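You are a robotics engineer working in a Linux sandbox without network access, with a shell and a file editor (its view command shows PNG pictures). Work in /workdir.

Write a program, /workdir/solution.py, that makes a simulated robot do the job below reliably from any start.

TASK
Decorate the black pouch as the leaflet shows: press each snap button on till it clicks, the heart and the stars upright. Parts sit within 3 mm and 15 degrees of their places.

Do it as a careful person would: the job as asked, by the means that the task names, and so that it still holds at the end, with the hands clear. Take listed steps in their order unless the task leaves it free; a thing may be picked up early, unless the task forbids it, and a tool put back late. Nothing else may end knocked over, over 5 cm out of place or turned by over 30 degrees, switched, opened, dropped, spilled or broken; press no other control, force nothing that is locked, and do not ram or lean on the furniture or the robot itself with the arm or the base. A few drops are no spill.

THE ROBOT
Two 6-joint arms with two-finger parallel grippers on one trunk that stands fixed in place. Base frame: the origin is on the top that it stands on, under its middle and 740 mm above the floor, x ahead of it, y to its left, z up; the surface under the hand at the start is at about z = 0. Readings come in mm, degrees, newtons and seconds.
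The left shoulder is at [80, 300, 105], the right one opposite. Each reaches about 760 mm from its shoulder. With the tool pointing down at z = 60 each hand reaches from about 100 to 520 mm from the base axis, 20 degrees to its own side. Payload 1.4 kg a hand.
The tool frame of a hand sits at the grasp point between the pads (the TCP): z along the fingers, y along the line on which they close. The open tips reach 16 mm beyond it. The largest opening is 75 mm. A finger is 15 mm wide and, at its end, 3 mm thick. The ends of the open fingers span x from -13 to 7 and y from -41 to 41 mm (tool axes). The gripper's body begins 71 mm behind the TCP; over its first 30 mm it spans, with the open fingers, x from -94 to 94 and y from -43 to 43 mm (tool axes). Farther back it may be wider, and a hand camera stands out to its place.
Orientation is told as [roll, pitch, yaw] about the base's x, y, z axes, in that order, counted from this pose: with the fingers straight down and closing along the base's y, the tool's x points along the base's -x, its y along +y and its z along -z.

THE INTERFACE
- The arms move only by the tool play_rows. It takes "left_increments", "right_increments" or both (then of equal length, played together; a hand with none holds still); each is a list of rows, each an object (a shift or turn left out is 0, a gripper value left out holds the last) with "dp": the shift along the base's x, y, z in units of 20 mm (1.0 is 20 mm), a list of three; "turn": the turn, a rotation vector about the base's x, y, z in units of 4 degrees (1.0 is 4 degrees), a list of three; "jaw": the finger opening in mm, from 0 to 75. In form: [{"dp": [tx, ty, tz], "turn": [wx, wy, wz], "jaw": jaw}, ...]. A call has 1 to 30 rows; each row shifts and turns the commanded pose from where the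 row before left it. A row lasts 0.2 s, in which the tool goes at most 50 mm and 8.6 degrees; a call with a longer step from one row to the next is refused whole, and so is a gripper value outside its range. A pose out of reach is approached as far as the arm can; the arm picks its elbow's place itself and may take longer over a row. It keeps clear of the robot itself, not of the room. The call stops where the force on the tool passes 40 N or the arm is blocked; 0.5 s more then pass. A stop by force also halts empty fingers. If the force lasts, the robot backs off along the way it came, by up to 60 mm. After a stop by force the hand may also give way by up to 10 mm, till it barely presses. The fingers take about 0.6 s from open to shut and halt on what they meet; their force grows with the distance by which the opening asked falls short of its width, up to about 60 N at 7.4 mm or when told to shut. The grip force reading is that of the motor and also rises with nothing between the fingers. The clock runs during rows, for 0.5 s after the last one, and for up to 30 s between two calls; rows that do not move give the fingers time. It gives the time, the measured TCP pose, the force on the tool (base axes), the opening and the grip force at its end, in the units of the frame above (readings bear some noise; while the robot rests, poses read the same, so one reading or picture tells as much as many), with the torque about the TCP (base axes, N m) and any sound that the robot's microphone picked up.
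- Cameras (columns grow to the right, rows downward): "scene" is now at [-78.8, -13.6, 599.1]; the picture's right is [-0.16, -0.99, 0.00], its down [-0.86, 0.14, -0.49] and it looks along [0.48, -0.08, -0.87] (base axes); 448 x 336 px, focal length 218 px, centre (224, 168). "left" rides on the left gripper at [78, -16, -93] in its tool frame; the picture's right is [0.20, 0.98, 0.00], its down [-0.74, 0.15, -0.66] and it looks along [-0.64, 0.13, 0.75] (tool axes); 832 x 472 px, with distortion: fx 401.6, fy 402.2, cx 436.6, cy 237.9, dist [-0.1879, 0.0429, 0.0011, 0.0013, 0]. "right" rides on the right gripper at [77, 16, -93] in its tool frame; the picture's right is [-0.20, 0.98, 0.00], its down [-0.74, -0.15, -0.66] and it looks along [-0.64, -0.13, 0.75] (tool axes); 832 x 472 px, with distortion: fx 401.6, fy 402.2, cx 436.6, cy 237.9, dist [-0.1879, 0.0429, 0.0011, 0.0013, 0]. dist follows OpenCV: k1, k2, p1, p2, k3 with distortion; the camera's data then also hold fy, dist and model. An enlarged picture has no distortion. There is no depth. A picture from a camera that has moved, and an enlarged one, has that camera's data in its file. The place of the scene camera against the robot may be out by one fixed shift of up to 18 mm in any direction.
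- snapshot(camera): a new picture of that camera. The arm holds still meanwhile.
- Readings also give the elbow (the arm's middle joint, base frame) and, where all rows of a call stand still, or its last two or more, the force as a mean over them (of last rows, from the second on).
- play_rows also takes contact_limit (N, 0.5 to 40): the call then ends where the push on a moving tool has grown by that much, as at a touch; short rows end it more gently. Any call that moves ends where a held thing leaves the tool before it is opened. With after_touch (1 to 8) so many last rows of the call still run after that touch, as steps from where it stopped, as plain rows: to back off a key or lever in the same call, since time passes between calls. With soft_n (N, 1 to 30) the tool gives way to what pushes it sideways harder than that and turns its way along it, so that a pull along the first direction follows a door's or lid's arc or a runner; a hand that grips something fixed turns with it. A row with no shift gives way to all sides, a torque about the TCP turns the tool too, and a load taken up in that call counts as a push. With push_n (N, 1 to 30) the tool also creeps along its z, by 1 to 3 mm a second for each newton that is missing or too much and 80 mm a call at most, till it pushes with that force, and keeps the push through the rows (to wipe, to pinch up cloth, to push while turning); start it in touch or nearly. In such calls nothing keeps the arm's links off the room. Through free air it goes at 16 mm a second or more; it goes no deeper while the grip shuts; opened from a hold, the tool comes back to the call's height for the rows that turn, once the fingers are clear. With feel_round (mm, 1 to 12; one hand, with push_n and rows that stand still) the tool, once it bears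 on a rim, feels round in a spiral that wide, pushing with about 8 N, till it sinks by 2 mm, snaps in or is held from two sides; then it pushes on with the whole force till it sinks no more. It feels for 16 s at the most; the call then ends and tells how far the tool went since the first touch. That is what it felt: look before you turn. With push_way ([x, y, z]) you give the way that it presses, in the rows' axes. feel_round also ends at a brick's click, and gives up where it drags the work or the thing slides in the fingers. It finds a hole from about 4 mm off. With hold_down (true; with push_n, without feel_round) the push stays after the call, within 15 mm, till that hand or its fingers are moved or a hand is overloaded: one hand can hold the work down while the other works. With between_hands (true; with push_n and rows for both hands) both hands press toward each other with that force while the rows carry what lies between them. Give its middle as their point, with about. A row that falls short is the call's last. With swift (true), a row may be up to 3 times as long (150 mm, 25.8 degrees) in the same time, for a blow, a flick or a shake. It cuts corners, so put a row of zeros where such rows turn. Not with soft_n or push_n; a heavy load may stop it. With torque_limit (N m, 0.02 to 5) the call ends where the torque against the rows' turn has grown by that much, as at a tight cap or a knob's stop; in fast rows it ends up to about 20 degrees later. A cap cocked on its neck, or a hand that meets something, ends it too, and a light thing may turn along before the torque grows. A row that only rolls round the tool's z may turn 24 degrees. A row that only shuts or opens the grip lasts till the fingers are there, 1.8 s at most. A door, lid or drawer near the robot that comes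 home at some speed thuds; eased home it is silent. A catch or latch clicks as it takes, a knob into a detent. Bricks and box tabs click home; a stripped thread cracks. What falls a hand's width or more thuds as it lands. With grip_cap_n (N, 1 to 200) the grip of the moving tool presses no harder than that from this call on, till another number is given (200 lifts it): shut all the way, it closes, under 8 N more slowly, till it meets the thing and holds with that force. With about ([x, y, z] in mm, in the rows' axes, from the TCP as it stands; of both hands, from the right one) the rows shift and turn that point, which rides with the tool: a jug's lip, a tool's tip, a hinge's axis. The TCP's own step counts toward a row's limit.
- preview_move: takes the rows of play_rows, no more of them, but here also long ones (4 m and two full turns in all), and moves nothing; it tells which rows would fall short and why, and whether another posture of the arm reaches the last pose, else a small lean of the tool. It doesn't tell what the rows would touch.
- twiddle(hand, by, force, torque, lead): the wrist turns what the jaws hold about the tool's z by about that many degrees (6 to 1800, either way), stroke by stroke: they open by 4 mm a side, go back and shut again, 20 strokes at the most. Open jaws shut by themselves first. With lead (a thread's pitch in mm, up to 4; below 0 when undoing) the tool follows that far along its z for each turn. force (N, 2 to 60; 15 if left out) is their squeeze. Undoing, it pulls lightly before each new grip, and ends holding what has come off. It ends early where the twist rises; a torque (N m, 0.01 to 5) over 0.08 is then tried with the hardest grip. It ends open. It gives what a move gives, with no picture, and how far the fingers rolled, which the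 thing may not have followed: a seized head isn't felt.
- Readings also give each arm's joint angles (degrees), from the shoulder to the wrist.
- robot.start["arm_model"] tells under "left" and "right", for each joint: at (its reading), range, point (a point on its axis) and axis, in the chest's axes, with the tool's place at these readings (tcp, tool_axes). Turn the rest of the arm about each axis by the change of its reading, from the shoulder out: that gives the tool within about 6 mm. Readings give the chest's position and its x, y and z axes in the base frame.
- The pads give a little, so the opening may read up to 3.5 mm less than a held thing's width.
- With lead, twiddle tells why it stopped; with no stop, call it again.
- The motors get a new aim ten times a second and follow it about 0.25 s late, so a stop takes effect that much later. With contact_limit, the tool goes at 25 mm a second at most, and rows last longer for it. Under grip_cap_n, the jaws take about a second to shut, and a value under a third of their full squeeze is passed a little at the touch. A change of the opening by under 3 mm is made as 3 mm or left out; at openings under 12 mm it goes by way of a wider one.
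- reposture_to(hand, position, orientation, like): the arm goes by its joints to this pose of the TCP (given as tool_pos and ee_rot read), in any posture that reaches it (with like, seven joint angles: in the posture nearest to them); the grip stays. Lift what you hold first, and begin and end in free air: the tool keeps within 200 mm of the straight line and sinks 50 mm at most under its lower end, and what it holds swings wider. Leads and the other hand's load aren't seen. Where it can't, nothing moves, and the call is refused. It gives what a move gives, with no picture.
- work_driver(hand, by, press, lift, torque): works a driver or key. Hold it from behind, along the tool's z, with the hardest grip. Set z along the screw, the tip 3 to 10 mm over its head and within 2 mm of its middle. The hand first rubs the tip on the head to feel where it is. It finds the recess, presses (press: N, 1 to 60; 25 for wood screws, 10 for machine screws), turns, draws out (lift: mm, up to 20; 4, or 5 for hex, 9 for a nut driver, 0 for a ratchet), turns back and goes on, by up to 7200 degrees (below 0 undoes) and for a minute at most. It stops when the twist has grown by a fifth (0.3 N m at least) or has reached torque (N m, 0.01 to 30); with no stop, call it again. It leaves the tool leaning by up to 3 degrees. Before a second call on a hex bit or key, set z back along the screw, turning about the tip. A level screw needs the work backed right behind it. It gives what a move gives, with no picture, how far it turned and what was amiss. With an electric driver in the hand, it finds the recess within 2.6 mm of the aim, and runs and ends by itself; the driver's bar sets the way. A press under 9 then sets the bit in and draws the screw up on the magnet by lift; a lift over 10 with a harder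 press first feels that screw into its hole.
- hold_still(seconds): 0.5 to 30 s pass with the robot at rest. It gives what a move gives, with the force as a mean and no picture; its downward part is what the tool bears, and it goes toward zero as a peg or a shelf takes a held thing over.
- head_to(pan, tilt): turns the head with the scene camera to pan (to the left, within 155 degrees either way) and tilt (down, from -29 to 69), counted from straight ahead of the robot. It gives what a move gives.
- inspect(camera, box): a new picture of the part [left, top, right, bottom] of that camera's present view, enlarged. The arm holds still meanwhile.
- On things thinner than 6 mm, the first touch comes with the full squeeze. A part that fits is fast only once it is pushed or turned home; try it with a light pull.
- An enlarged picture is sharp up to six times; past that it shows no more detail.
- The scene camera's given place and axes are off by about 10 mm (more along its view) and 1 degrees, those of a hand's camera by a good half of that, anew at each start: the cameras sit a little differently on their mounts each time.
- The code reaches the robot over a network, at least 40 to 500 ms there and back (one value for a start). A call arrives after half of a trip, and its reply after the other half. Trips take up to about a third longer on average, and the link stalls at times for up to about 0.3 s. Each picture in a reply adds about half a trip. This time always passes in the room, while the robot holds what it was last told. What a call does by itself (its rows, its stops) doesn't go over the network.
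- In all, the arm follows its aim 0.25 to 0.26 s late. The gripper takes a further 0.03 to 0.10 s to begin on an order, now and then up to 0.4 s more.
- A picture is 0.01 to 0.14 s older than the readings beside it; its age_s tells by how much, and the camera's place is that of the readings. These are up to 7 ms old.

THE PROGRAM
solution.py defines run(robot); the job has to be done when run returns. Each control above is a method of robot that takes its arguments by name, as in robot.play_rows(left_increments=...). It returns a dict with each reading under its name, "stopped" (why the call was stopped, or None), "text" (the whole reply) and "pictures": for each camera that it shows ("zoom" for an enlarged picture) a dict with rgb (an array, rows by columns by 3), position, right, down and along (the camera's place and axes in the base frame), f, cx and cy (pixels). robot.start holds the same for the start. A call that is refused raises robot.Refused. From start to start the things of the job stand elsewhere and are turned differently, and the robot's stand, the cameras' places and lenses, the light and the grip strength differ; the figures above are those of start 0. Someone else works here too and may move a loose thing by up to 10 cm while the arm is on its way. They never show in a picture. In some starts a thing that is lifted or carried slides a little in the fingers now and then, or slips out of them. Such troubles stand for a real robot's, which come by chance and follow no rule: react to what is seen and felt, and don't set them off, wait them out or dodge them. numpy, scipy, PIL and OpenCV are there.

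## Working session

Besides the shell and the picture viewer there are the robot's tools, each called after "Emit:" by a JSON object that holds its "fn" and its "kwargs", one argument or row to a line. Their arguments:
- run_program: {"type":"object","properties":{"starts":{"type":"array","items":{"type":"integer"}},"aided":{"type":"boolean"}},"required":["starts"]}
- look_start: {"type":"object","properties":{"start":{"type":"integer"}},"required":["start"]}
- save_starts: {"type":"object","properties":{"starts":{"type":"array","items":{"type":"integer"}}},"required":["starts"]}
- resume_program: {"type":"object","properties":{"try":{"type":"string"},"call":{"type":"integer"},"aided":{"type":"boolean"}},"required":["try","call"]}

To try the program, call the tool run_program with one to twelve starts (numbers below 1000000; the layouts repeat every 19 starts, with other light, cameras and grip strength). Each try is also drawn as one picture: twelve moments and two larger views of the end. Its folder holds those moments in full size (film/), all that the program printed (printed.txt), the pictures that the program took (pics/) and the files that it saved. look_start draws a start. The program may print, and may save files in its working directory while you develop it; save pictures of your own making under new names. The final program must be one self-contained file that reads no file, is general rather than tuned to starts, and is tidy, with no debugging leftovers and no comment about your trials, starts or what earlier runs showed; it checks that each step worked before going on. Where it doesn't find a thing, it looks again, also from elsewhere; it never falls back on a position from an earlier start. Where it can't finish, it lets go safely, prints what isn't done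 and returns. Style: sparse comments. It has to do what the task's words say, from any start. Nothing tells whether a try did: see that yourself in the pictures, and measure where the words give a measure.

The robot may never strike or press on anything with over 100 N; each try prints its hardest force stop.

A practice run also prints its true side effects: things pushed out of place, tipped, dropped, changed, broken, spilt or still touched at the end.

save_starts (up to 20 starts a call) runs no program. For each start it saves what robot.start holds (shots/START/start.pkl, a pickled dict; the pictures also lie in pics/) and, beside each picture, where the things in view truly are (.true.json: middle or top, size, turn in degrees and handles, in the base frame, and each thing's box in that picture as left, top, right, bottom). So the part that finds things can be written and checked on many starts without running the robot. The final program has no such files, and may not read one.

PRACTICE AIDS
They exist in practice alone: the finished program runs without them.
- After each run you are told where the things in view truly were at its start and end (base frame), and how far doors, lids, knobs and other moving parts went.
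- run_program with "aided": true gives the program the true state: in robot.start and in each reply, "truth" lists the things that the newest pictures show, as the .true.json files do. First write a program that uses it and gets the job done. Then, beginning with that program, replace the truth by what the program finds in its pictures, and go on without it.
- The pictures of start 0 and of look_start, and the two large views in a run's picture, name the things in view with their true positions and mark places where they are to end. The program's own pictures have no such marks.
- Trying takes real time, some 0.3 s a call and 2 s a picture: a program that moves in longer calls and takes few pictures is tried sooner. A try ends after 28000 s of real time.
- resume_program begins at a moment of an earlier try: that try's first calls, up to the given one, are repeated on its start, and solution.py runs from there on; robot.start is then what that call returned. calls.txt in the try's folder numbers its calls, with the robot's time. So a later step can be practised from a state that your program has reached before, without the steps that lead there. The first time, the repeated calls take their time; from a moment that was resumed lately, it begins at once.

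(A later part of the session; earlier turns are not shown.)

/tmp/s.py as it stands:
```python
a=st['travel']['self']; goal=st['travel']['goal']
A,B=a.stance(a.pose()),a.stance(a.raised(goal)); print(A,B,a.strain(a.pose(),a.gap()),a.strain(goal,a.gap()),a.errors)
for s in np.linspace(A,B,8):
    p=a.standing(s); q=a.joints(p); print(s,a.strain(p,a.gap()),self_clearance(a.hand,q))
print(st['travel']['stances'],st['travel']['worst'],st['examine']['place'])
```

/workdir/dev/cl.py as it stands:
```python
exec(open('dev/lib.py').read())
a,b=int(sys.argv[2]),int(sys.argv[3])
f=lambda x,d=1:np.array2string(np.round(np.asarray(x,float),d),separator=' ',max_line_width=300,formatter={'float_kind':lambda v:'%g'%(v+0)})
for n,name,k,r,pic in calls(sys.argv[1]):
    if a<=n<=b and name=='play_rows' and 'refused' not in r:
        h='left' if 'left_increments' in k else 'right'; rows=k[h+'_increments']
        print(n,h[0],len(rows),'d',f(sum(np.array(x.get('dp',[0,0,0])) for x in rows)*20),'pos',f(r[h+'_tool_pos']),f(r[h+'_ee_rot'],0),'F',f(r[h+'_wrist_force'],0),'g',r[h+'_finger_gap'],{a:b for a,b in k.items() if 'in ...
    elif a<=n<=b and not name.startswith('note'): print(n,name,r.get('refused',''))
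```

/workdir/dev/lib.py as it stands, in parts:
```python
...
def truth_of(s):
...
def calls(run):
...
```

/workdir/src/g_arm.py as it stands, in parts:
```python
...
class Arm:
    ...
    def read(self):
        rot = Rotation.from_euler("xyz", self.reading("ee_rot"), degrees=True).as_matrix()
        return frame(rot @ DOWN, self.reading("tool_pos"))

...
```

```bash
cd /workdir; cat dev/lib.py; cat > dev/t70.py <<'E'
exec(open('dev/lib.py').read())
import glob
for run in sorted(glob.glob('runs/02[2-9]_*')+glob.glob('runs/03*')):
    try: L=list(calls(run))
    except Exception as e: continue
    out=[]
    for n,name,k,r,pic in L:
        if not name.startswith('note') and r.get('stopped'):
            rows=k.get('left_increments') or k.get('right_increments')
            out.append('%d:%s/%s/%s'%(n,'jaw%.0f'%rows[0]['jaw'] if 'jaw' in rows[0] else 'push%s'%k['push_n'] if 'push_n' in k else 'move',r['stopped'][8:14],r['stopped'].split(': ')[1][:22]))
    if out: print(run[5:],out)
E
python dev/t70.py; ls runs/034_start16; cat runs/034_start16/printed.txt
```

```text
import pickle,glob,sys,time,json
for f in sorted(glob.glob('src/[a-w]_*.py')): exec(open(f).read())
np.set_printoptions(precision=2, suppress=True, linewidth=200)
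def read_pose(r,h): return frame(Rotation.from_euler('xyz',r[h+'_ee_rot'],degrees=True).as_matrix()@DOWN,r[h+'_tool_pos'])
def notes(run,tag):
    L=pickle.load(open(run+'/log.pkl','rb')); pics=[]
    for n,k,r in L:
        if r.get('pictures') and n!='start': pics.append(list(r['pictures'].values())[0])
        if n=='note:'+tag: yield k,pics[-3:]
def overlay(v,pts,size=320,centre=None,half=None,text=''):
    px=v.project(pts); c=(px.max(0)+px.min(0))/2 if centre is None else centre; half=half or np.ptp(px,axis=0).max()*.65
    s=size/2/half; M=np.array([[s,0,size/2-s*c[0]],[0,s,size/2-s*c[1]]])
    im=cv2.warpAffine(v.rgb[...,::-1].astype(np.uint8),M,(size,size),flags=cv2.INTER_LINEAR)
    for a in px*s+M[:,2]: cv2.circle(im,tuple((a*16).round().astype(int).tolist()),14,(0,255,0) if 'star' in text or 'red' in text or 'heart' in text else (0,0,255),-1,cv2.LINE_AA,4)
    cv2.putText(im,text,(2,12),0,.42,(255,255,255),3); cv2.putText(im,text,(2,12),0,.42,(0,0,0),1); return im
def sheet(ims,cols,out='pics/a.png'):
    ims=list(ims)+[np.zeros_like(ims[0])]*(-len(ims)%cols)
    cv2.imwrite(out,np.vstack([np.hstack(ims[i:i+cols]) for i in range(0,len(ims),cols)]))
def truth_of(s):
    "all things known for a layout, from the saved starts and survey runs"
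    out=[]
    def add(ts):
        for t in ts:
            if not any(o['name']==t['name'] and norm(np.array(o['centre'])-t['centre'])<8 for o in out): out.append(t)
    for f in glob.glob(f'shots/{s%19}/pics/*.true.json'): add(json.load(open(f))['things'])
    for f in glob.glob(f'runs/01[789]_start{s%19}/log.pkl'):
        for n,k,r in pickle.load(open(f,'rb')): add(r.get('truth') or [])
    return out
def calls(run):
    "yield (n, name, args, reply, last picture)"
    L=pickle.load(open(run+'/log.pkl','rb')); n=0; pic=None
    for name,k,r in L[1:]:
        if not name.startswith('note'):
            n+=1
            if r.get('pictures'): pic=list(r['pictures'].values())[0]
        yield n,name,k,r,pic
028_start25 ['53:move/in row/the held thing left th']
028_start26 ['532:jaw0/in row/the force on the tool ']
029_start25 ['80:move/in row/the held thing left th']
030_start0 ['169:move/in row/the held thing left th']
034_start1 ['754:jaw0/in row/the force on the tool ']
034_start16 ['304:push24/in row/the force on the tool ', '406:jaw0/in row/the force on the tool ']
calls.txt
film
film.png
log.pkl
pics
printed.txt
solution.py
drop
seated [0, 1, 3, 7, 8]
```

```bash
cd /workdir; cat > dev/t71.py <<'E'
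exec(open('dev/lib.py').read())
for run,c in (('runs/028_start26',532),('runs/034_start1',754),('runs/034_start16',304),('runs/034_start16',406)):
    last=None
    for n,name,k,r,pic in calls(run):
        if not name.startswith('note') and n in (c,): print(run,n,r['text'][:900].replace('\n',' | '));print()
        if n in (c-2,c-1,c,c+1) and name=='play_rows': print(n, r['time'])
E
python dev/t71.py; python dev/rep.py runs/028_start26 522 540;  python dev/cl.py runs/028_start26 526 535
```

```text
530 1009.5
531 1010.8
runs/028_start26 532 time: 1011.9 | left_tool_pos: [447.5, 341.2, 13.4] | left_ee_rot: [-5.9, -25.6, -12.1] | left_wrist_force: [-0.8, -0.9, 0.4] | left_mean force: [0.14, 1.15, 5.28] | left_wrist_torque: [-0.02, -0.07, -0.04] | left_finger_gap: 18.5 | left_gripper_force: 55.2 | left_joint angles: [-10.2, 19.6, 0.0, 108.4, 30.3, 75.0, -20.8] | left_elbow: [167.0, 318.9, 353.9] | right_tool_pos: [-59.3, -456.5, 130.6] | right_ee_rot: [2.1, -3.7, -129.4] | right_wrist_force: [0.3, -0.4, -0.3] | right_mean force: [-0.31, -0.59, 0.91] | right_wrist_torque: [0.01, 0.01, 0.0] | right_finger_gap: 27.4 | right_gripper_force: 0.0 | right_joint angles: [-129.2, -10.3, 0.0, 112.2, 74.4, 87.9, 0.3] | right_elbow: [76.9, -279.1, 365.0] | left joints allow a turn about the tool's z of: [100.0, -140.0] | chest position: [0.1, -0.1, 104.9] | chest axes: [[1.0, 0.0, 0.0], [0.0, 1.0, 0.0], [0.0, 0.0, 1.0]] | head pan, tilt: [-55.0, 46.0] | stops so far: 1, the hardest at

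532 1011.9
533 1013.2
752 1477.1
753 1478.1
runs/034_start1 754 time: 1479.2 | left_tool_pos: [303.0, 402.5, 17.0] | left_ee_rot: [0.9, 0.7, 18.9] | left_wrist_force: [-0.1, -0.3, -0.3] | left_mean force: [0.69, 0.58, 1.76] | left_wrist_torque: [0.0, -0.01, -0.02] | left_finger_gap: 18.5 | left_gripper_force: 51.0 | left_joint angles: [-21.8, 13.4, 0.0, 114.9, 52.3, 90.9, -2.9] | left_elbow: [136.1, 330.1, 362.0] | right_tool_pos: [-60.0, -449.8, 126.9] | right_ee_rot: [2.5, -2.3, -132.2] | right_wrist_force: [0.0, -0.7, 0.6] | right_mean force: [0.07, -0.18, 0.13] | right_wrist_torque: [0.0, -0.02, -0.04] | right_finger_gap: 74.9 | right_gripper_force: 0.1 | right_joint angles: [-131.0, -10.1, 0.0, 113.0, 74.8, 87.6, 1.2] | right_elbow: [77.0, -279.9, 365.1] | left joints allow a turn about the tool's z of: [120.0, -130.0] | chest position: [0.0, -0.0, 105.0] | chest axes: [[1.0, 0.0, 0.0], [0.0, 1.0, 0.0], [0.0, 0.0, 1.0]] | head pan, tilt: [-54.9, 46.1] | stops so far: 1, the hardest at 40 N | 

754 1479.2
755 1480.4
302 551.3
303 553.8
runs/034_start16 304 time: 556.1 | left_tool_pos: [-53.7, 452.1, 128.2] | left_ee_rot: [-2.6, -1.0, 128.4] | left_wrist_force: [-0.3, -0.7, -0.1] | left_mean force: [0.39, -0.1, -0.19] | left_wrist_torque: [-0.03, 0.02, 0.02] | left_finger_gap: 75.1 | left_gripper_force: 0.1 | left_joint angles: [-128.9, -9.3, 0.0, 112.2, 76.0, 87.4, -0.5] | left_elbow: [73.8, 282.0, 366.0] | right_tool_pos: [338.7, -173.5, 32.0] | right_ee_rot: [4.0, -4.0, 14.6] | right_wrist_force: [0.6, 0.3, 0.0] | right_mean force: [1.56, 0.73, 19.48] | right_wrist_torque: [-0.01, 0.04, 0.01] | right_finger_gap: 18.5 | right_gripper_force: 55.8 | right_joint angles: [21.5, 16.1, 0.0, 107.2, 52.3, 86.5, 6.9] | right_elbow: [147.2, -266.0, 359.1] | right joints allow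 a turn about the tool's z of: [110.0, -130.0] | chest position: [-0.1, 0.2, 104.8] | chest axes: [[1.0, 0.0, 0.0], [0.0, 1.0, 0.0], [0.0, 0.0, 1.0]] | head pan, tilt: [-55.0, 46.0] | stops so far: 1, the hardest at 40 N | s

304 556.1
305 557.4
404 738.3
405 739.4
runs/034_start16 406 time: 740.5 | left_tool_pos: [-55.9, 447.7, 122.6] | left_ee_rot: [-2.3, -0.9, 128.3] | left_wrist_force: [0.4, -0.6, 0.1] | left_mean force: [-0.04, -0.38, -0.16] | left_wrist_torque: [0.01, -0.04, -0.02] | left_finger_gap: 75.1 | left_gripper_force: 0.2 | left_joint angles: [-129.8, -9.6, 0.0, 113.8, 75.0, 87.7, -1.5] | left_elbow: [75.0, 282.1, 365.1] | right_tool_pos: [172.4, -0.3, 18.5] | right_ee_rot: [1.9, -0.3, 68.9] | right_wrist_force: [-0.2, 0.9, 0.6] | right_mean force: [-0.43, -0.31, 2.23] | right_wrist_torque: [0.01, -0.01, 0.04] | right_finger_gap: 18.9 | right_gripper_force: 55.6 | right_joint angles: [68.5, 23.7, 0.0, 100.4, 55.6, 88.1, -0.4] | right_elbow: [106.1, -182.0, 347.0] | right joints allow a turn about the tool's z of: [120.0, -120.0] | chest position: [-0.1, 0.2, 104.8] | chest axes: [[1.0, 0.0, 0.0], [0.0, 1.0, 0.0], [0.0, 0.0, 1.0]] | head pan, tilt: [-55.0, 46.0] | stops so far: 2, the hardest at 40 N

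406 740.5
407 742.0
528 fit 0.92 d [-0.3 0.6 0.5] [-0.2 -0.2 0.1] at [3.1 -0.2 14.7] gap 32.7
532 STOP stopped in row 1 (left hand): the force on the tool passed its limit at 40 N (the readings are from after the stop); the commanded pose is now the measured one
532 setback 7 the left arm stopped: stopped in row 1 (left hand): the force on the tool passed its limit at 40 N (the readings are from after the stop); the commanded pose is now the measured one
526 l 2 d [-0.8 0.4 -1] pos [447.6 340.8 12.3] [-6 -25 -13] F [0 0 2] g 32.7    
527 l 2 d [-0.8 0.1 -1] pos [447.4 341.4 12.1] [-6 -25 -13] F [0 1 4] g 32.7    
528 inspect 
529 l 1 d [-0.1 -0.2 0] pos [447.3 341.7 12.2] [-6 -25 -12] F [0 0 3] g 32.7    
530 l 1 d [-0.1 -0.2 0] pos [447.4 341.3 12.1] [-6 -25 -13] F [-1 0 3] g 32.7    
531 l 1 d [-0.1 -0.2 0] pos [447.3 341 12.1] [-6 -25 -12] F [0 2 3] g 32.7    
532 l 2 d [0 0 0] pos [447.5 341.2 13.4] [-6 -26 -12] F [-1 -1 0] g 18.5  stopped in row 1 (left hand): the force on the tool passed i  
533 l 2 d [0 0 0] pos [447.5 341.3 13.4] [-6 -26 -12] F [0 -1 0] g 18.5    
534 l 3 d [-9.1 2.5 17.6] pos [437.9 343.8 27.2] [-6 -25 -12] F [0 0 -2] g 18.5    
535 l 6 d [0.3 0.1 29.3] pos [436.6 344.1 54.8] [-6 -25 -12] F [-1 1 0] g 18.5    
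```

```bash
cd /workdir; python dev/build.py e12
```

```text
undefined place in top
2219 lines
```

Emit:
{"fn": "run_program", "kwargs": {
  "starts": [7,26,6,25,37,38,39,40,41,42,43,44],
  "aided": true
}}

```text
start 7: the program ran to its end; ended at 970 s after 529 calls; force stops 0; side effects: none; picture: runs/035_start7/film.png
truly, at the start (base frame, mm): leather pouch middle [305.0, 160.0, 7.0], turned -90.0 degrees; round snap button middle [376.0, 304.0, 8.0], turned 40.0 degrees; star snap button middle [272.0, 295.0, 12.0], turned 5.0 degrees; round snap button middle [184.0, 479.0, 8.0], turned -67.0 degrees; round snap button middle [407.0, 109.0, 8.0], turned 107.0 degrees; round snap button middle [444.0, 242.0, 8.0], turned -115.0 degrees; round snap button middle [407.0, -103.0, 8.0], turned 111.0 degrees; heart snap button middle [473.0, -142.0, 7.0], turned 113.0 degrees; star snap button middle [182.0, 109.0, 6.0], turned -131.0 degrees; round snap button middle [375.0, -190.0, 8.0], turned 114.0 degrees; button board middle [287.0, 381.0, 6.0], turned -86.0 degrees; leaflet middle [587.0, 115.0, 133.0], turned -90.0 degrees; spare snap button middle [318.0, -60.0, 17.0], turned -90.0 degrees; button board middle [295.0, -60.0, 6.0], turned -90.0 degrees; suede tassel middle [649.0, -170.0, 305.0], turned -96.0 degrees
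truly, at the end (base frame, mm): leather pouch middle [305.0, 160.0, 7.0], turned -90.0 degrees; round snap button middle [341.0, 128.0, 23.0], turned 19.0 degrees; star snap button middle [270.0, 190.0, 21.0], turned -17.0 degrees; round snap button middle [289.0, 236.0, 23.0], turned -122.0 degrees; round snap button middle [290.0, 85.0, 23.0], turned -66.0 degrees; round snap button middle [340.0, 194.0, 23.0], turned 125.0 degrees; round snap button middle [320.0, 220.0, 23.0], turned -46.0 degrees; round snap button middle [320.0, 101.0, 23.0], turned 92.0 degrees; heart snap button middle [307.0, 160.0, 22.0], turned -89.0 degrees; star snap button middle [271.0, 132.0, 21.0], turned -88.0 degrees; round snap button middle [348.0, 161.0, 23.0], turned 169.0 degrees; button board middle [287.0, 381.0, 6.0], turned -86.0 degrees
All ten buttons snapped in.
setbacks []

start 26: the program ran to its end; ended at 925 s after 506 calls; force stops 0; side effects: none; picture: runs/035_start26/film.png
truly, at the start (base frame, mm): leather pouch middle [305.0, 160.0, 7.0], turned -90.0 degrees; round snap button middle [376.0, 304.0, 8.0], turned 40.0 degrees; round snap button middle [407.0, 109.0, 8.0], turned 107.0 degrees; round snap button middle [444.0, 242.0, 8.0], turned -115.0 degrees; round snap button middle [407.0, -103.0, 8.0], turned 111.0 degrees; heart snap button middle [473.0, -142.0, 7.0], turned 113.0 degrees; star snap button middle [182.0, 109.0, 6.0], turned -131.0 degrees; round snap button middle [375.0, -190.0, 8.0], turned 114.0 degrees; button board middle [287.0, 381.0, 6.0], turned -86.0 degrees; spare snap button middle [306.0, 426.0, 17.0], turned -86.0 degrees; leaflet middle [587.0, 115.0, 133.0], turned -90.0 degrees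; button board middle [295.0, -60.0, 6.0], turned -90.0 degrees; suede tassel middle [649.0, -260.0, 305.0], turned -91.0 degrees; suede tassel middle [649.0, -350.0, 305.0], turned -86.0 degrees; suede tassel middle [649.0, -170.0, 305.0], turned -96.0 degrees; scrap tray middle [215.0, -565.0, 11.0], turned -90.0 degrees
truly, at the end (base frame, mm): leather pouch middle [305.0, 161.0, 7.0], turned -92.0 degrees; round snap button middle [340.0, 127.0, 23.0], turned 19.0 degrees; star snap button middle [271.0, 188.0, 21.0], turned -163.0 degrees; round snap button middle [292.0, 236.0, 23.0], turned -121.0 degrees; round snap button middle [288.0, 86.0, 23.0], turned -83.0 degrees; round snap button middle [341.0, 193.0, 23.0], turned 143.0 degrees; round snap button middle [322.0, 220.0, 23.0], turned -135.0 degrees; round snap button middle [318.0, 101.0, 23.0], turned -178.0 degrees; heart snap button middle [307.0, 161.0, 22.0], turned -92.0 degrees; star snap button middle [270.0, 134.0, 21.0], turned -92.0 degrees; round snap button middle [348.0, 160.0, 23.0], turned 131.0 degrees; scrap tray middle [215.0, -565.0, 11.0], turned -90.0 degrees; button board middle [287.0, 381.0, 6.0], turned -86.0 degrees
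All ten buttons snapped in.
setbacks []

start 6: the program ran to its end; ended at 322 s after 211 calls; force stops 0; side effects: none; picture: runs/035_start6/film.png
truly, at the start (base frame, mm): leather pouch middle [346.0, 88.0, 7.0], turned -95.0 degrees; round snap button middle [149.0, 209.0, 8.0], turned -162.0 degrees; star snap button middle [387.0, 399.0, 6.0], turned 74.0 degrees; round snap button middle [401.0, 307.0, 8.0], turned 105.0 degrees; round snap button middle [170.0, -71.0, 8.0], turned -4.0 degrees; round snap button middle [122.0, -18.0, 8.0], turned 62.0 degrees; heart snap button middle [463.0, -141.0, 7.0], turned 111.0 degrees; star snap button middle [201.0, 183.0, 6.0], turned 153.0 degrees; round snap button middle [216.0, -116.0, 8.0], turned -45.0 degrees; spare snap button middle [318.0, 374.0, 17.0], turned -90.0 degrees; button board middle [295.0, 330.0, 6.0], turned -90.0 degrees; leaflet middle [557.0, 131.0, 133.0], turned -95.0 degrees; spare snap button middle [318.0, -110.0, 17.0], turned -90.0 degrees; button board middle [295.0, -110.0, 6.0], turned -90.0 degrees; suede tassel middle [649.0, -310.0, 305.0], turned -91.0 degrees; suede tassel middle [649.0, -220.0, 305.0], turned -96.0 degrees
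truly, at the end (base frame, mm): leather pouch middle [346.0, 88.0, 7.0], turned -95.0 degrees; star snap button middle [313.0, 120.0, 21.0], turned 50.0 degrees; round snap button middle [139.0, 332.0, 8.0], turned -70.0 degrees; round snap button middle [214.0, 412.0, 8.0], turned -93.0 degrees; round snap button middle [170.0, -71.0, 8.0], turned -4.0 degrees; round snap button middle [122.0, -18.0, 8.0], turned 62.0 degrees; heart snap button middle [348.0, 88.0, 22.0], turned -94.0 degrees; star snap button middle [308.0, 62.0, 21.0], turned 122.0 degrees; round snap button middle [216.0, -116.0, 8.0], turned -45.0 degrees; button board middle [295.0, 330.0, 6.0], turned -90.0 degrees
Stopped: no hand can get at the red button.
Not done: the red button is not on.
Not done: the orange button is not on.
Not done: the yellow button is not on.
Not done: the green button is not on.
Not done: the teal button is not on.
Not done: the blue button is not on.
Not done: the purple button is not on.
setbacks [(3, 'the left hand has met something'), (3, 'the left hand has met something'), (3, 'no hand can get at the red button'), (3, 'no hand can get at the red button'), (3, 'no hand can get at the red button'), (3, 'no hand can get at the red button'), (3, 'no hand can get at the red button'), (3, 'no hand can get at the red button'), (3, 'no hand can get at the red button'), (3, 'no hand can get at the red button'), (3, 'no hand can get at the red button'), (3, 'no hand can get at the red button')]

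start 25: the program ran to its end; ended at 665 s after 415 calls; force stops 0; side effects: none; picture: runs/035_start25/film.png
truly, at the start (base frame, mm): leather pouch middle [346.0, 88.0, 7.0], turned -95.0 degrees; round snap button middle [149.0, 209.0, 8.0], turned -162.0 degrees; star snap button middle [387.0, 399.0, 6.0], turned 74.0 degrees; round snap button middle [401.0, 307.0, 8.0], turned 105.0 degrees; round snap button middle [170.0, -71.0, 8.0], turned -4.0 degrees; round snap button middle [122.0, -18.0, 8.0], turned 62.0 degrees; heart snap button middle [463.0, -141.0, 7.0], turned 111.0 degrees; star snap button middle [201.0, 183.0, 6.0], turned 153.0 degrees; round snap button middle [216.0, -116.0, 8.0], turned -45.0 degrees; spare snap button middle [318.0, 374.0, 17.0], turned -90.0 degrees; button board middle [295.0, 330.0, 6.0], turned -90.0 degrees; leaflet middle [557.0, 131.0, 133.0], turned -95.0 degrees; spare snap button middle [318.0, -110.0, 17.0], turned -90.0 degrees; button board middle [295.0, -110.0, 6.0], turned -90.0 degrees; suede tassel middle [649.0, -220.0, 305.0], turned -96.0 degrees
truly, at the end (base frame, mm): leather pouch middle [357.0, 86.0, 7.0], turned -95.0 degrees; round snap button middle [389.0, 50.0, 23.0], turned 82.0 degrees; star snap button middle [318.0, 61.0, 21.0], turned 121.0 degrees; round snap button middle [349.0, 163.0, 23.0], turned 105.0 degrees; round snap button middle [335.0, 13.0, 23.0], turned -136.0 degrees; round snap button middle [396.0, 116.0, 23.0], turned 63.0 degrees; round snap button middle [378.0, 144.0, 23.0], turned 43.0 degrees; round snap button middle [366.0, 25.0, 23.0], turned 145.0 degrees; heart snap button middle [359.0, 86.0, 22.0], turned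 -95.0 degrees; star snap button middle [324.0, 118.0, 21.0], turned 48.0 degrees; round snap button middle [400.0, 82.0, 23.0], turned -50.0 degrees; scrap tray middle [215.0, -615.0, 11.0], turned -90.0 degrees
All ten buttons snapped in.
setbacks []

start 37: the program ran to its end; ended at 515 s after 275 calls; force stops 0; side effects: none; picture: runs/035_start37/film.png
truly, at the start (base frame, mm): leather pouch middle [262.0, -156.0, 7.0], turned -77.0 degrees; round snap button middle [157.0, 42.0, 8.0], turned 95.0 degrees; star snap button middle [59.0, 64.0, 6.0], turned -80.0 degrees; round snap button middle [152.0, 0.0, 8.0], turned -95.0 degrees; round snap button middle [155.0, 101.0, 8.0], turned -164.0 degrees; round snap button middle [420.0, -49.0, 8.0], turned 61.0 degrees; round snap button middle [379.0, -186.0, 8.0], turned -121.0 degrees; round snap button middle [409.0, -303.0, 8.0], turned 161.0 degrees; star snap button middle [393.0, -450.0, 6.0], turned -33.0 degrees; spare snap button middle [318.0, -360.0, 17.0], turned -90.0 degrees; button board middle [295.0, -360.0, 6.0], turned -90.0 degrees; button board middle [295.0, 80.0, 6.0], turned -90.0 degrees; leaflet middle [568.0, -52.0, 133.0], turned -86.0 degrees
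truly, at the end (base frame, mm): leather pouch middle [262.0, -156.0, 7.0], turned -77.0 degrees; round snap button middle [157.0, 42.0, 8.0], turned 95.0 degrees; round snap button middle [152.0, 0.0, 8.0], turned -95.0 degrees; round snap button middle [420.0, -49.0, 8.0], turned 61.0 degrees; button board middle [295.0, -360.0, 6.0], turned -90.0 degrees
Stopped: no loose heart button is to be seen.
Not done: the heart button is not on.
Not done: the star button is not on.
Not done: the star button is not on.
Not done: the red button is not on.
Not done: the orange button is not on.
Not done: the yellow button is not on.
Not done: the green button is not on.
Not done: the teal button is not on.
Not done: the blue button is not on.
Not done: the purple button is not on.
setbacks [(0, 'no loose heart button is to be seen'), (0, 'no loose heart button is to be seen'), (0, 'no loose heart button is to be seen'), (0, 'no loose heart button is to be seen'), (0, 'no loose heart button is to be seen'), (0, 'no loose heart button is to be seen'), (0, 'no loose heart button is to be seen'), (0, 'no loose heart button is to be seen'), (0, 'no loose heart button is to be seen'), (0, 'no loose heart button is to be seen'), (0, 'no loose heart button is to be seen'), (0, 'no loose heart button is to be seen')]

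start 38: the program ran to its end; ended at 545 s after 389 calls; force stops 0; side effects: none; picture: runs/035_start38/film.png
truly, at the start (base frame, mm): leather pouch middle [305.0, -140.0, 7.0], turned -90.0 degrees; round snap button middle [158.0, -61.0, 8.0], turned -96.0 degrees; star snap button middle [426.0, -17.0, 6.0], turned -126.0 degrees; round snap button middle [216.0, 59.0, 8.0], turned 95.0 degrees; round snap button middle [361.0, 221.0, 8.0], turned -23.0 degrees; round snap button middle [132.0, 99.0, 8.0], turned -82.0 degrees; round snap button middle [391.0, -320.0, 8.0], turned -21.0 degrees; round snap button middle [301.0, -464.0, 8.0], turned 30.0 degrees; heart snap button middle [422.0, -219.0, 7.0], turned 46.0 degrees; star snap button middle [434.0, -395.0, 6.0], turned 123.0 degrees; round snap button middle [191.0, -157.0, 8.0], turned 96.0 degrees; spare snap button middle [318.0, -360.0, 17.0], turned -90.0 degrees; button board middle [295.0, -360.0, 6.0], turned -90.0 degrees; spare snap button middle [318.0, 124.0, 17.0], turned -90.0 degrees; leaflet middle [584.0, -135.0, 133.0], turned -91.0 degrees; button board middle [295.0, 80.0, 6.0], turned -90.0 degrees
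truly, at the end (base frame, mm): leather pouch middle [308.0, -138.0, 7.0], turned -90.0 degrees; round snap button middle [344.0, -171.0, 23.0], turned -133.0 degrees; star snap button middle [274.0, -112.0, 21.0], turned -163.0 degrees; round snap button middle [294.0, -63.0, 23.0], turned 75.0 degrees; round snap button middle [293.0, -214.0, 23.0], turned -59.0 degrees; round snap button middle [344.0, -106.0, 23.0], turned -172.0 degrees; round snap button middle [324.0, -79.0, 23.0], turned 15.0 degrees; round snap button middle [323.0, -198.0, 23.0], turned 84.0 degrees; heart snap button middle [310.0, -138.0, 22.0], turned -92.0 degrees; star snap button middle [275.0, -166.0, 21.0], turned -88.0 degrees; round snap button middle [351.0, -138.0, 23.0], turned 60.0 degrees; button board middle [295.0, -360.0, 6.0], turned -90.0 degrees; spare snap button middle [318.0, -360.0, 17.0], turned -90.0 degrees
All ten buttons snapped in.
setbacks []

start 39: the program ran to its end; ended at 876 s after 489 calls; force stops 0; side effects: none; picture: runs/035_start39/film.png
truly, at the start (base frame, mm): leather pouch middle [338.0, 126.0, 7.0], turned -178.0 degrees; round snap button middle [167.0, 286.0, 8.0], turned 18.0 degrees; star snap button middle [464.0, 343.0, 6.0], turned 117.0 degrees; round snap button middle [177.0, -27.0, 8.0], turned -173.0 degrees; round snap button middle [178.0, -242.0, 8.0], turned 53.0 degrees; round snap button middle [416.0, -251.0, 8.0], turned -63.0 degrees; heart snap button middle [186.0, -121.0, 7.0], turned -93.0 degrees; star snap button middle [410.0, -92.0, 6.0], turned 109.0 degrees; spare snap button middle [318.0, 324.0, 17.0], turned -90.0 degrees; button board middle [295.0, 280.0, 6.0], turned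 -90.0 degrees; button board middle [295.0, -160.0, 6.0], turned -90.0 degrees; suede tassel middle [649.0, -270.0, 305.0], turned -96.0 degrees; suede tassel middle [649.0, -360.0, 305.0], turned -91.0 degrees; suede tassel middle [649.0, -450.0, 305.0], turned -86.0 degrees; leaflet middle [586.0, -1.0, 133.0], turned -88.0 degrees; scrap tray middle [215.0, -665.0, 11.0], turned -90.0 degrees
truly, at the end (base frame, mm): leather pouch middle [339.0, 127.0, 7.0], turned -179.0 degrees; round snap button middle [307.0, 91.0, 23.0], turned -106.0 degrees; star snap button middle [309.0, 161.0, 21.0], turned 108.0 degrees; round snap button middle [414.0, 143.0, 23.0], turned 8.0 degrees; round snap button middle [263.0, 140.0, 23.0], turned 21.0 degrees; round snap button middle [372.0, 92.0, 23.0], turned -154.0 degrees; round snap button middle [399.0, 113.0, 23.0], turned 41.0 degrees; round snap button middle [279.0, 111.0, 23.0], turned -8.0 degrees; heart snap button middle [339.0, 125.0, 22.0], turned -179.0 degrees; star snap button middle [367.0, 162.0, 21.0], turned -107.0 degrees; round snap button middle [340.0, 84.0, 23.0], turned -40.0 degrees; scrap tray middle [215.0, -665.0, 11.0], turned -90.0 degrees; button board middle [295.0, 280.0, 6.0], turned -90.0 degrees
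All ten buttons snapped in.
setbacks [(1, "the fingers didn't shut on the star button")]

start 40: the program ran to its end; ended at 541 s after 378 calls; force stops 0; side effects: none; picture: runs/035_start40/film.png
truly, at the start (base frame, mm): leather pouch middle [255.0, 210.0, 7.0], turned -90.0 degrees; round snap button middle [119.0, 223.0, 8.0], turned -94.0 degrees; star snap button middle [105.0, 458.0, 6.0], turned 108.0 degrees; round snap button middle [360.0, 456.0, 8.0], turned -10.0 degrees; round snap button middle [337.0, 362.0, 8.0], turned 116.0 degrees; round snap button middle [350.0, -108.0, 8.0], turned -175.0 degrees; round snap button middle [337.0, -4.0, 8.0], turned 17.0 degrees; heart snap button middle [154.0, 15.0, 7.0], turned 6.0 degrees; star snap button middle [143.0, -77.0, 6.0], turned -124.0 degrees; round snap button middle [115.0, 145.0, 8.0], turned 79.0 degrees; leaflet middle [520.0, 243.0, 133.0], turned -89.0 degrees; button board middle [245.0, 430.0, 6.0], turned -90.0 degrees; suede tassel middle [599.0, -210.0, 305.0], turned -91.0 degrees; suede tassel middle [599.0, -120.0, 305.0], turned -96.0 degrees; spare snap button middle [268.0, -10.0, 17.0], turned -90.0 degrees; scrap tray middle [165.0, -515.0, 11.0], turned -90.0 degrees
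truly, at the end (base frame, mm): leather pouch middle [256.0, 211.0, 7.0], turned -90.0 degrees; star snap button middle [222.0, 184.0, 21.0], turned -18.0 degrees; round snap button middle [242.0, 286.0, 23.0], turned -120.0 degrees; round snap button middle [241.0, 135.0, 23.0], turned 41.0 degrees; round snap button middle [292.0, 243.0, 23.0], turned -97.0 degrees; round snap button middle [272.0, 270.0, 23.0], turned -123.0 degrees; round snap button middle [271.0, 151.0, 23.0], turned 87.0 degrees; heart snap button middle [258.0, 211.0, 22.0], turned -90.0 degrees; star snap button middle [223.0, 239.0, 21.0], turned -90.0 degrees; round snap button middle [299.0, 210.0, 23.0], turned 96.0 degrees; scrap tray middle [165.0, -515.0, 11.0], turned -90.0 degrees; button board middle [245.0, 430.0, 6.0], turned -90.0 degrees
All ten buttons snapped in.
setbacks []

start 41: the program ran to its end; ended at 579 s after 362 calls; force stops 0; side effects: none; picture: runs/035_start41/film.png
truly, at the start (base frame, mm): leather pouch middle [275.0, 86.0, 7.0], turned 92.0 degrees; round snap button middle [165.0, 152.0, 8.0], turned -20.0 degrees; round snap button middle [208.0, 290.0, 8.0], turned -145.0 degrees; round snap button middle [426.0, 319.0, 8.0], turned 16.0 degrees; round snap button middle [395.0, -123.0, 8.0], turned 180.0 degrees; round snap button middle [110.0, -171.0, 8.0], turned 87.0 degrees; heart snap button middle [409.0, -229.0, 7.0], turned -153.0 degrees; star snap button middle [193.0, -241.0, 6.0], turned -90.0 degrees; round snap button middle [414.0, 16.0, 8.0], turned -162.0 degrees; spare snap button middle [318.0, 324.0, 17.0], turned -90.0 degrees; button board middle [295.0, 280.0, 6.0], turned -90.0 degrees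; spare snap button middle [318.0, -160.0, 17.0], turned -90.0 degrees; button board middle [295.0, -160.0, 6.0], turned -90.0 degrees; suede tassel middle [649.0, -270.0, 305.0], turned -96.0 degrees; suede tassel middle [649.0, -360.0, 305.0], turned -91.0 degrees; leaflet middle [569.0, 15.0, 133.0], turned -97.0 degrees
truly, at the end (base frame, mm): leather pouch middle [273.0, 85.0, 7.0], turned 93.0 degrees; round snap button middle [236.0, 116.0, 23.0], turned -1.0 degrees; star snap button middle [306.0, 114.0, 21.0], turned 93.0 degrees; round snap button middle [292.0, 10.0, 23.0], turned -179.0 degrees; round snap button middle [285.0, 161.0, 23.0], turned -167.0 degrees; round snap button middle [239.0, 50.0, 23.0], turned -36.0 degrees; round snap button middle [261.0, 24.0, 23.0], turned 109.0 degrees; round snap button middle [256.0, 144.0, 23.0], turned -145.0 degrees; heart snap button middle [272.0, 84.0, 22.0], turned 87.0 degrees; star snap button middle [309.0, 57.0, 21.0], turned 165.0 degrees; round snap button middle [231.0, 83.0, 23.0], turned -107.0 degrees; button board middle [295.0, 280.0, 6.0], turned -90.0 degrees; spare snap button middle [318.0, 324.0, 17.0], turned -90.0 degrees
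All ten buttons snapped in.
setbacks []

start 42: the program ran to its end; ended at 533 s after 371 calls; force stops 0; side effects: none; picture: runs/035_start42/film.png
truly, at the start (base frame, mm): leather pouch middle [305.0, 160.0, 7.0], turned -90.0 degrees; star snap button middle [423.0, 239.0, 6.0], turned 178.0 degrees; round snap button middle [141.0, 452.0, 8.0], turned -7.0 degrees; round snap button middle [392.0, 400.0, 8.0], turned 75.0 degrees; round snap button middle [414.0, 295.0, 8.0], turned 15.0 degrees; round snap button middle [196.0, 23.0, 8.0], turned -85.0 degrees; round snap button middle [141.0, 178.0, 8.0], turned 83.0 degrees; heart snap button middle [417.0, 0.0, 7.0], turned -157.0 degrees; star snap button middle [105.0, 103.0, 6.0], turned 44.0 degrees; round snap button middle [207.0, -97.0, 8.0], turned 82.0 degrees; button board middle [295.0, 380.0, 6.0], turned -90.0 degrees; spare snap button middle [318.0, 424.0, 17.0], turned -90.0 degrees; leaflet middle [566.0, 135.0, 133.0], turned -94.0 degrees; spare snap button middle [318.0, -60.0, 17.0], turned -90.0 degrees; button board middle [295.0, -60.0, 6.0], turned -90.0 degrees
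truly, at the end (base frame, mm): leather pouch middle [307.0, 161.0, 7.0], turned -90.0 degrees; round snap button middle [343.0, 128.0, 23.0], turned -142.0 degrees; star snap button middle [271.0, 188.0, 21.0], turned 126.0 degrees; round snap button middle [293.0, 85.0, 23.0], turned 2.0 degrees; round snap button middle [342.0, 194.0, 23.0], turned 86.0 degrees; round snap button middle [322.0, 221.0, 23.0], turned -30.0 degrees; round snap button middle [322.0, 101.0, 23.0], turned 119.0 degrees; heart snap button middle [309.0, 161.0, 22.0], turned -89.0 degrees; star snap button middle [271.0, 133.0, 21.0], turned 54.0 degrees; round snap button middle [350.0, 161.0, 23.0], turned 119.0 degrees; scrap tray middle [215.0, -565.0, 11.0], turned -90.0 degrees
All ten buttons snapped in.
setbacks []

start 43: the program ran to its end; ended at 579 s after 363 calls; force stops 0; side effects: none; picture: runs/035_start43/film.png
truly, at the start (base frame, mm): leather pouch middle [305.0, -40.0, 7.0], turned -90.0 degrees; round snap button middle [180.0, 17.0, 8.0], turned 18.0 degrees; star snap button middle [411.0, -7.0, 6.0], turned 50.0 degrees; round snap button middle [411.0, -58.0, 8.0], turned 132.0 degrees; round snap button middle [210.0, 279.0, 8.0], turned 152.0 degrees; round snap button middle [81.0, 111.0, 8.0], turned 132.0 degrees; round snap button middle [416.0, -150.0, 8.0], turned 22.0 degrees; round snap button middle [209.0, -152.0, 8.0], turned 116.0 degrees; heart snap button middle [423.0, -228.0, 7.0], turned 61.0 degrees; star snap button middle [83.0, -134.0, 6.0], turned 127.0 degrees; round snap button middle [161.0, -33.0, 8.0], turned -36.0 degrees; spare snap button middle [318.0, -260.0, 17.0], turned -90.0 degrees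; spare snap button middle [318.0, 224.0, 17.0], turned -90.0 degrees; button board middle [295.0, -260.0, 6.0], turned -90.0 degrees; button board middle [295.0, 180.0, 6.0], turned -90.0 degrees; leaflet middle [567.0, -14.0, 133.0], turned -90.0 degrees
truly, at the end (base frame, mm): leather pouch middle [306.0, -40.0, 7.0], turned -90.0 degrees; round snap button middle [342.0, -73.0, 23.0], turned -17.0 degrees; star snap button middle [272.0, -10.0, 21.0], turned -18.0 degrees; round snap button middle [292.0, 36.0, 23.0], turned 61.0 degrees; round snap button middle [291.0, -115.0, 23.0], turned -46.0 degrees; round snap button middle [342.0, -7.0, 23.0], turned 150.0 degrees; round snap button middle [322.0, 20.0, 23.0], turned -68.0 degrees; round snap button middle [321.0, -99.0, 23.0], turned 99.0 degrees; heart snap button middle [308.0, -40.0, 22.0], turned -90.0 degrees; star snap button middle [272.0, -69.0, 21.0], turned -161.0 degrees; round snap button middle [349.0, -40.0, 23.0], turned -89.0 degrees; button board middle [295.0, -260.0, 6.0], turned -90.0 degrees; spare snap button middle [318.0, -260.0, 17.0], turned -90.0 degrees
All ten buttons snapped in.
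setbacks []

start 44: the program ran to its end; ended at 603 s after 403 calls; force stops 0; side effects: none; picture: runs/035_start44/film.png
truly, at the start (base frame, mm): leather pouch middle [346.0, 88.0, 7.0], turned -95.0 degrees; star snap button middle [387.0, 399.0, 6.0], turned 74.0 degrees; round snap button middle [401.0, 307.0, 8.0], turned 105.0 degrees; heart snap button middle [463.0, -141.0, 7.0], turned 111.0 degrees; spare snap button middle [318.0, 374.0, 17.0], turned -90.0 degrees; button board middle [295.0, 330.0, 6.0], turned -90.0 degrees; leaflet middle [557.0, 131.0, 133.0], turned -95.0 degrees; button board middle [295.0, -110.0, 6.0], turned -90.0 degrees; suede tassel middle [649.0, -310.0, 305.0], turned -91.0 degrees; suede tassel middle [649.0, -220.0, 305.0], turned -96.0 degrees; scrap tray middle [215.0, -615.0, 11.0], turned -90.0 degrees
truly, at the end (base frame, mm): leather pouch middle [349.0, 87.0, 7.0], turned -95.0 degrees; round snap button middle [382.0, 51.0, 23.0], turned 83.0 degrees; star snap button middle [311.0, 63.0, 21.0], turned 50.0 degrees; round snap button middle [341.0, 164.0, 23.0], turned 86.0 degrees; round snap button middle [328.0, 14.0, 23.0], turned -154.0 degrees; round snap button middle [388.0, 117.0, 23.0], turned 65.0 degrees; round snap button middle [370.0, 145.0, 23.0], turned 44.0 degrees; round snap button middle [359.0, 26.0, 23.0], turned 93.0 degrees; heart snap button middle [351.0, 87.0, 22.0], turned -95.0 degrees; star snap button middle [317.0, 117.0, 21.0], turned -167.0 degrees; round snap button middle [392.0, 83.0, 23.0], turned -106.0 degrees; scrap tray middle [215.0, -615.0, 11.0], turned -90.0 degrees
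All ten buttons snapped in.
setbacks [(6, 'the left hand has met something')]
```

```bash
cd /workdir; python dev/rep.py runs/035_start37 0 280 | cut -c1-150 | head -70; python - <<'E'
exec(open('dev/lib.py').read())
for t in truth_of(18): print(t['name'],np.round(t['centre']),t.get('tilt'))
E
```

```text
17 fingers right 1.0
19 pouch r 9.7 [256.4 -180.6 4.6 -7.4 1.2 -76.1]
21 pouch r 9.6 [271.7 -142.9 -0.1 -1.1 1.1 -75.8]
23 pouch r 11.5 [269.3 -141.2 0.3 -0.3 0.5 -75]
26 measure r heart 0.22 ('[163.2 17.4 -3.1]', 176)
36 fingers left 0.98
38 pouch l 10.2 [257.7 -161.8 7.3 -0.6 -1.2 -77.5]
40 pouch l 11.2 [268 -143.4 0.7 0.1 0.1 -76.1]
42 pouch l 9.4 [270.7 -142.9 0.4 -0.2 -0.1 -76.5]
45 measure l heart 0.22 ('[165 13.1 -2.9]', 174)
54 measure l heart 0.17 ('[162.7 11.2 -6.2]', 179)
65 measure l heart 0.21 ('[157.9 7.3 2.2]', 169)
68 measure l heart 0.2 ('[160.6 10.4 -0.2]', 171)
100 measure r heart 0.0 False
103 measure r heart 0.47 ('[313.1 -130 23.9]', 163)
108 measure r heart 0.56 ('[297.8 -103.8 26.1]', 160)
112 setback 0 no loose heart button is to be seen
123 measure l heart 0.2 ('[162.9 10.9 -7.1]', 176)
132 measure l heart 0.19 ('[164.2 9.3 -12.5]', 178)
143 measure l heart 0.19 ('[163.1 4.7 -11.9]', 176)
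146 measure l heart 0.21 ('[165 12.5 -8.9]', 179)
176 measure r heart 0.0 False
179 measure r heart 0.47 ('[312.4 -129.4 24.4]', 163)
184 measure r heart 0.0 False
187 measure r heart 0.48 ('[314 -130.4 23.6]', 163)
190 measure r heart 0.0 False
194 setback 0 no loose heart button is to be seen
206 measure l heart 0.21 ('[163.5 11 -9.9]', 178)
215 measure l heart 0.16 ('[163 10.7 -7.2]', 178)
226 measure l heart 0.21 ('[156.5 10 8.4]', 168)
229 measure l heart 0.21 ('[159.4 15.7 7.6]', 174)
257 measure r heart 0.4 ('[294.9 -169.9 43.5]', 177)
264 measure r heart 0.0 False
267 measure r heart 0.0 False
273 setback 0 no loose heart button is to be seen
273 setback 0 no loose heart button is to be seen
273 setback 0 no loose heart button is to be seen
273 setback 0 no loose heart button is to be seen
273 setback 0 no loose heart button is to be seen
273 setback 0 no loose heart button is to be seen
273 setback 0 no loose heart button is to be seen
273 setback 0 no loose heart button is to be seen
273 setback 0 no loose heart button is to be seen
273 setback 0 no loose heart button is to be seen
leather pouch [ 262. -156.    7.] 0
round snap button [157.  42.   8.] 0
star snap button [59. 64.  6.] 0
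round snap button [152.   0.   8.] 0
round snap button [155. 101.   8.] 0
round snap button [420. -49.   8.] 0
round snap button [ 379. -186.    8.] 0
round snap button [ 409. -303.    8.] 0
star snap button [ 393. -450.    6.] 0
round snap button [  84. -447.    8.] 0
spare snap button [ 318. -360.   17.] 0
button board [ 295. -360.    6.] 0
spare snap button [318. 124.  17.] 0
button board [295.  80.   6.] 0
leaflet [568. -52. 133.] 0
```

View /workdir/runs/035_start37/film.png

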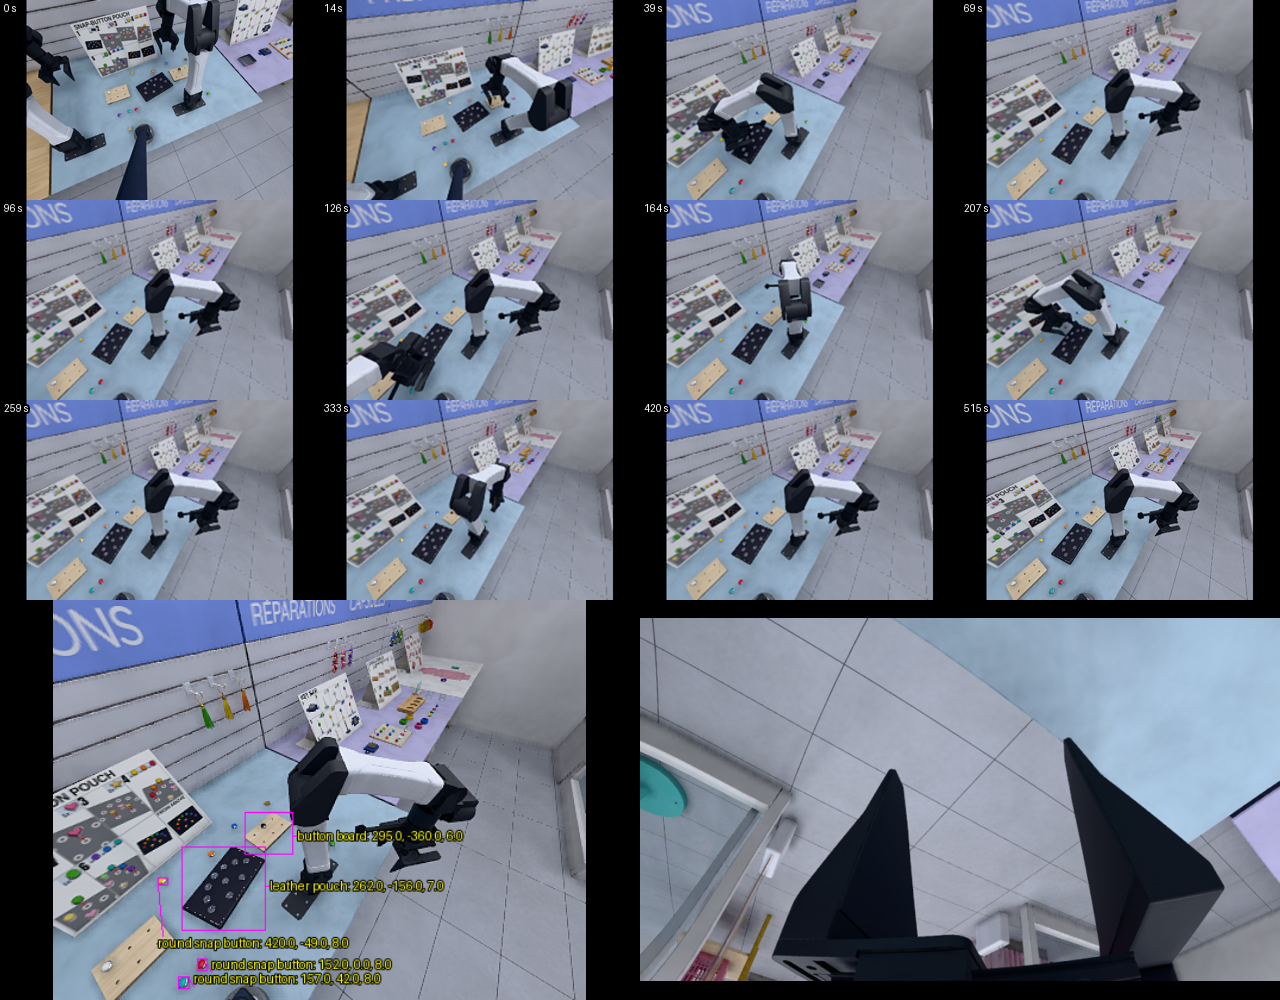

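```bash
cd /workdir; ls -d runs/*start18 runs/*start37; python - <<'E'
exec(open('dev/lib.py').read())
for run in sorted(glob.glob('runs/*start18'))+['runs/035_start37']:
    try: L=list(calls(run))
    except: continue
    seen=[(n,name,k.get('camera'),np.round(t['centre']).tolist(),t.get('tilt')) for n,name,k,r,pic in L for t in r.get('truth') or [] if 'heart' in t['name']]
    print(run,len(seen),seen[:6])
E
```

```text
runs/022_start18
runs/035_start37
runs/022_start18 430 [(6, 'snapshot', 'scene', [261.0, -487.0, 7.0], 18), (7, 'play_rows', None, [261.0, -487.0, 7.0], 18), (8, 'play_rows', None, [261.0, -487.0, 7.0], 18), (9, 'head_to', None, [261.0, -487.0, 7.0], 18), (10, 'inspect', 'scene', [261.0, -487.0, 7.0], 18), (11, 'head_to', None, [261.0, -487.0, 7.0], 18)]
runs/035_start37 54 [(4, 'snapshot', 'scene', [261.0, -487.0, 7.0], 18), (5, 'head_to', None, [261.0, -487.0, 7.0], 18), (40, 'snapshot', 'left', [261.0, -487.0, 7.0], 18), (41, 'play_rows', None, [261.0, -487.0, 7.0], 18), (42, 'snapshot', 'left', [261.0, -487.0, 7.0], 18), (43, 'play_rows', None, [261.0, -487.0, 7.0], 18)]
```

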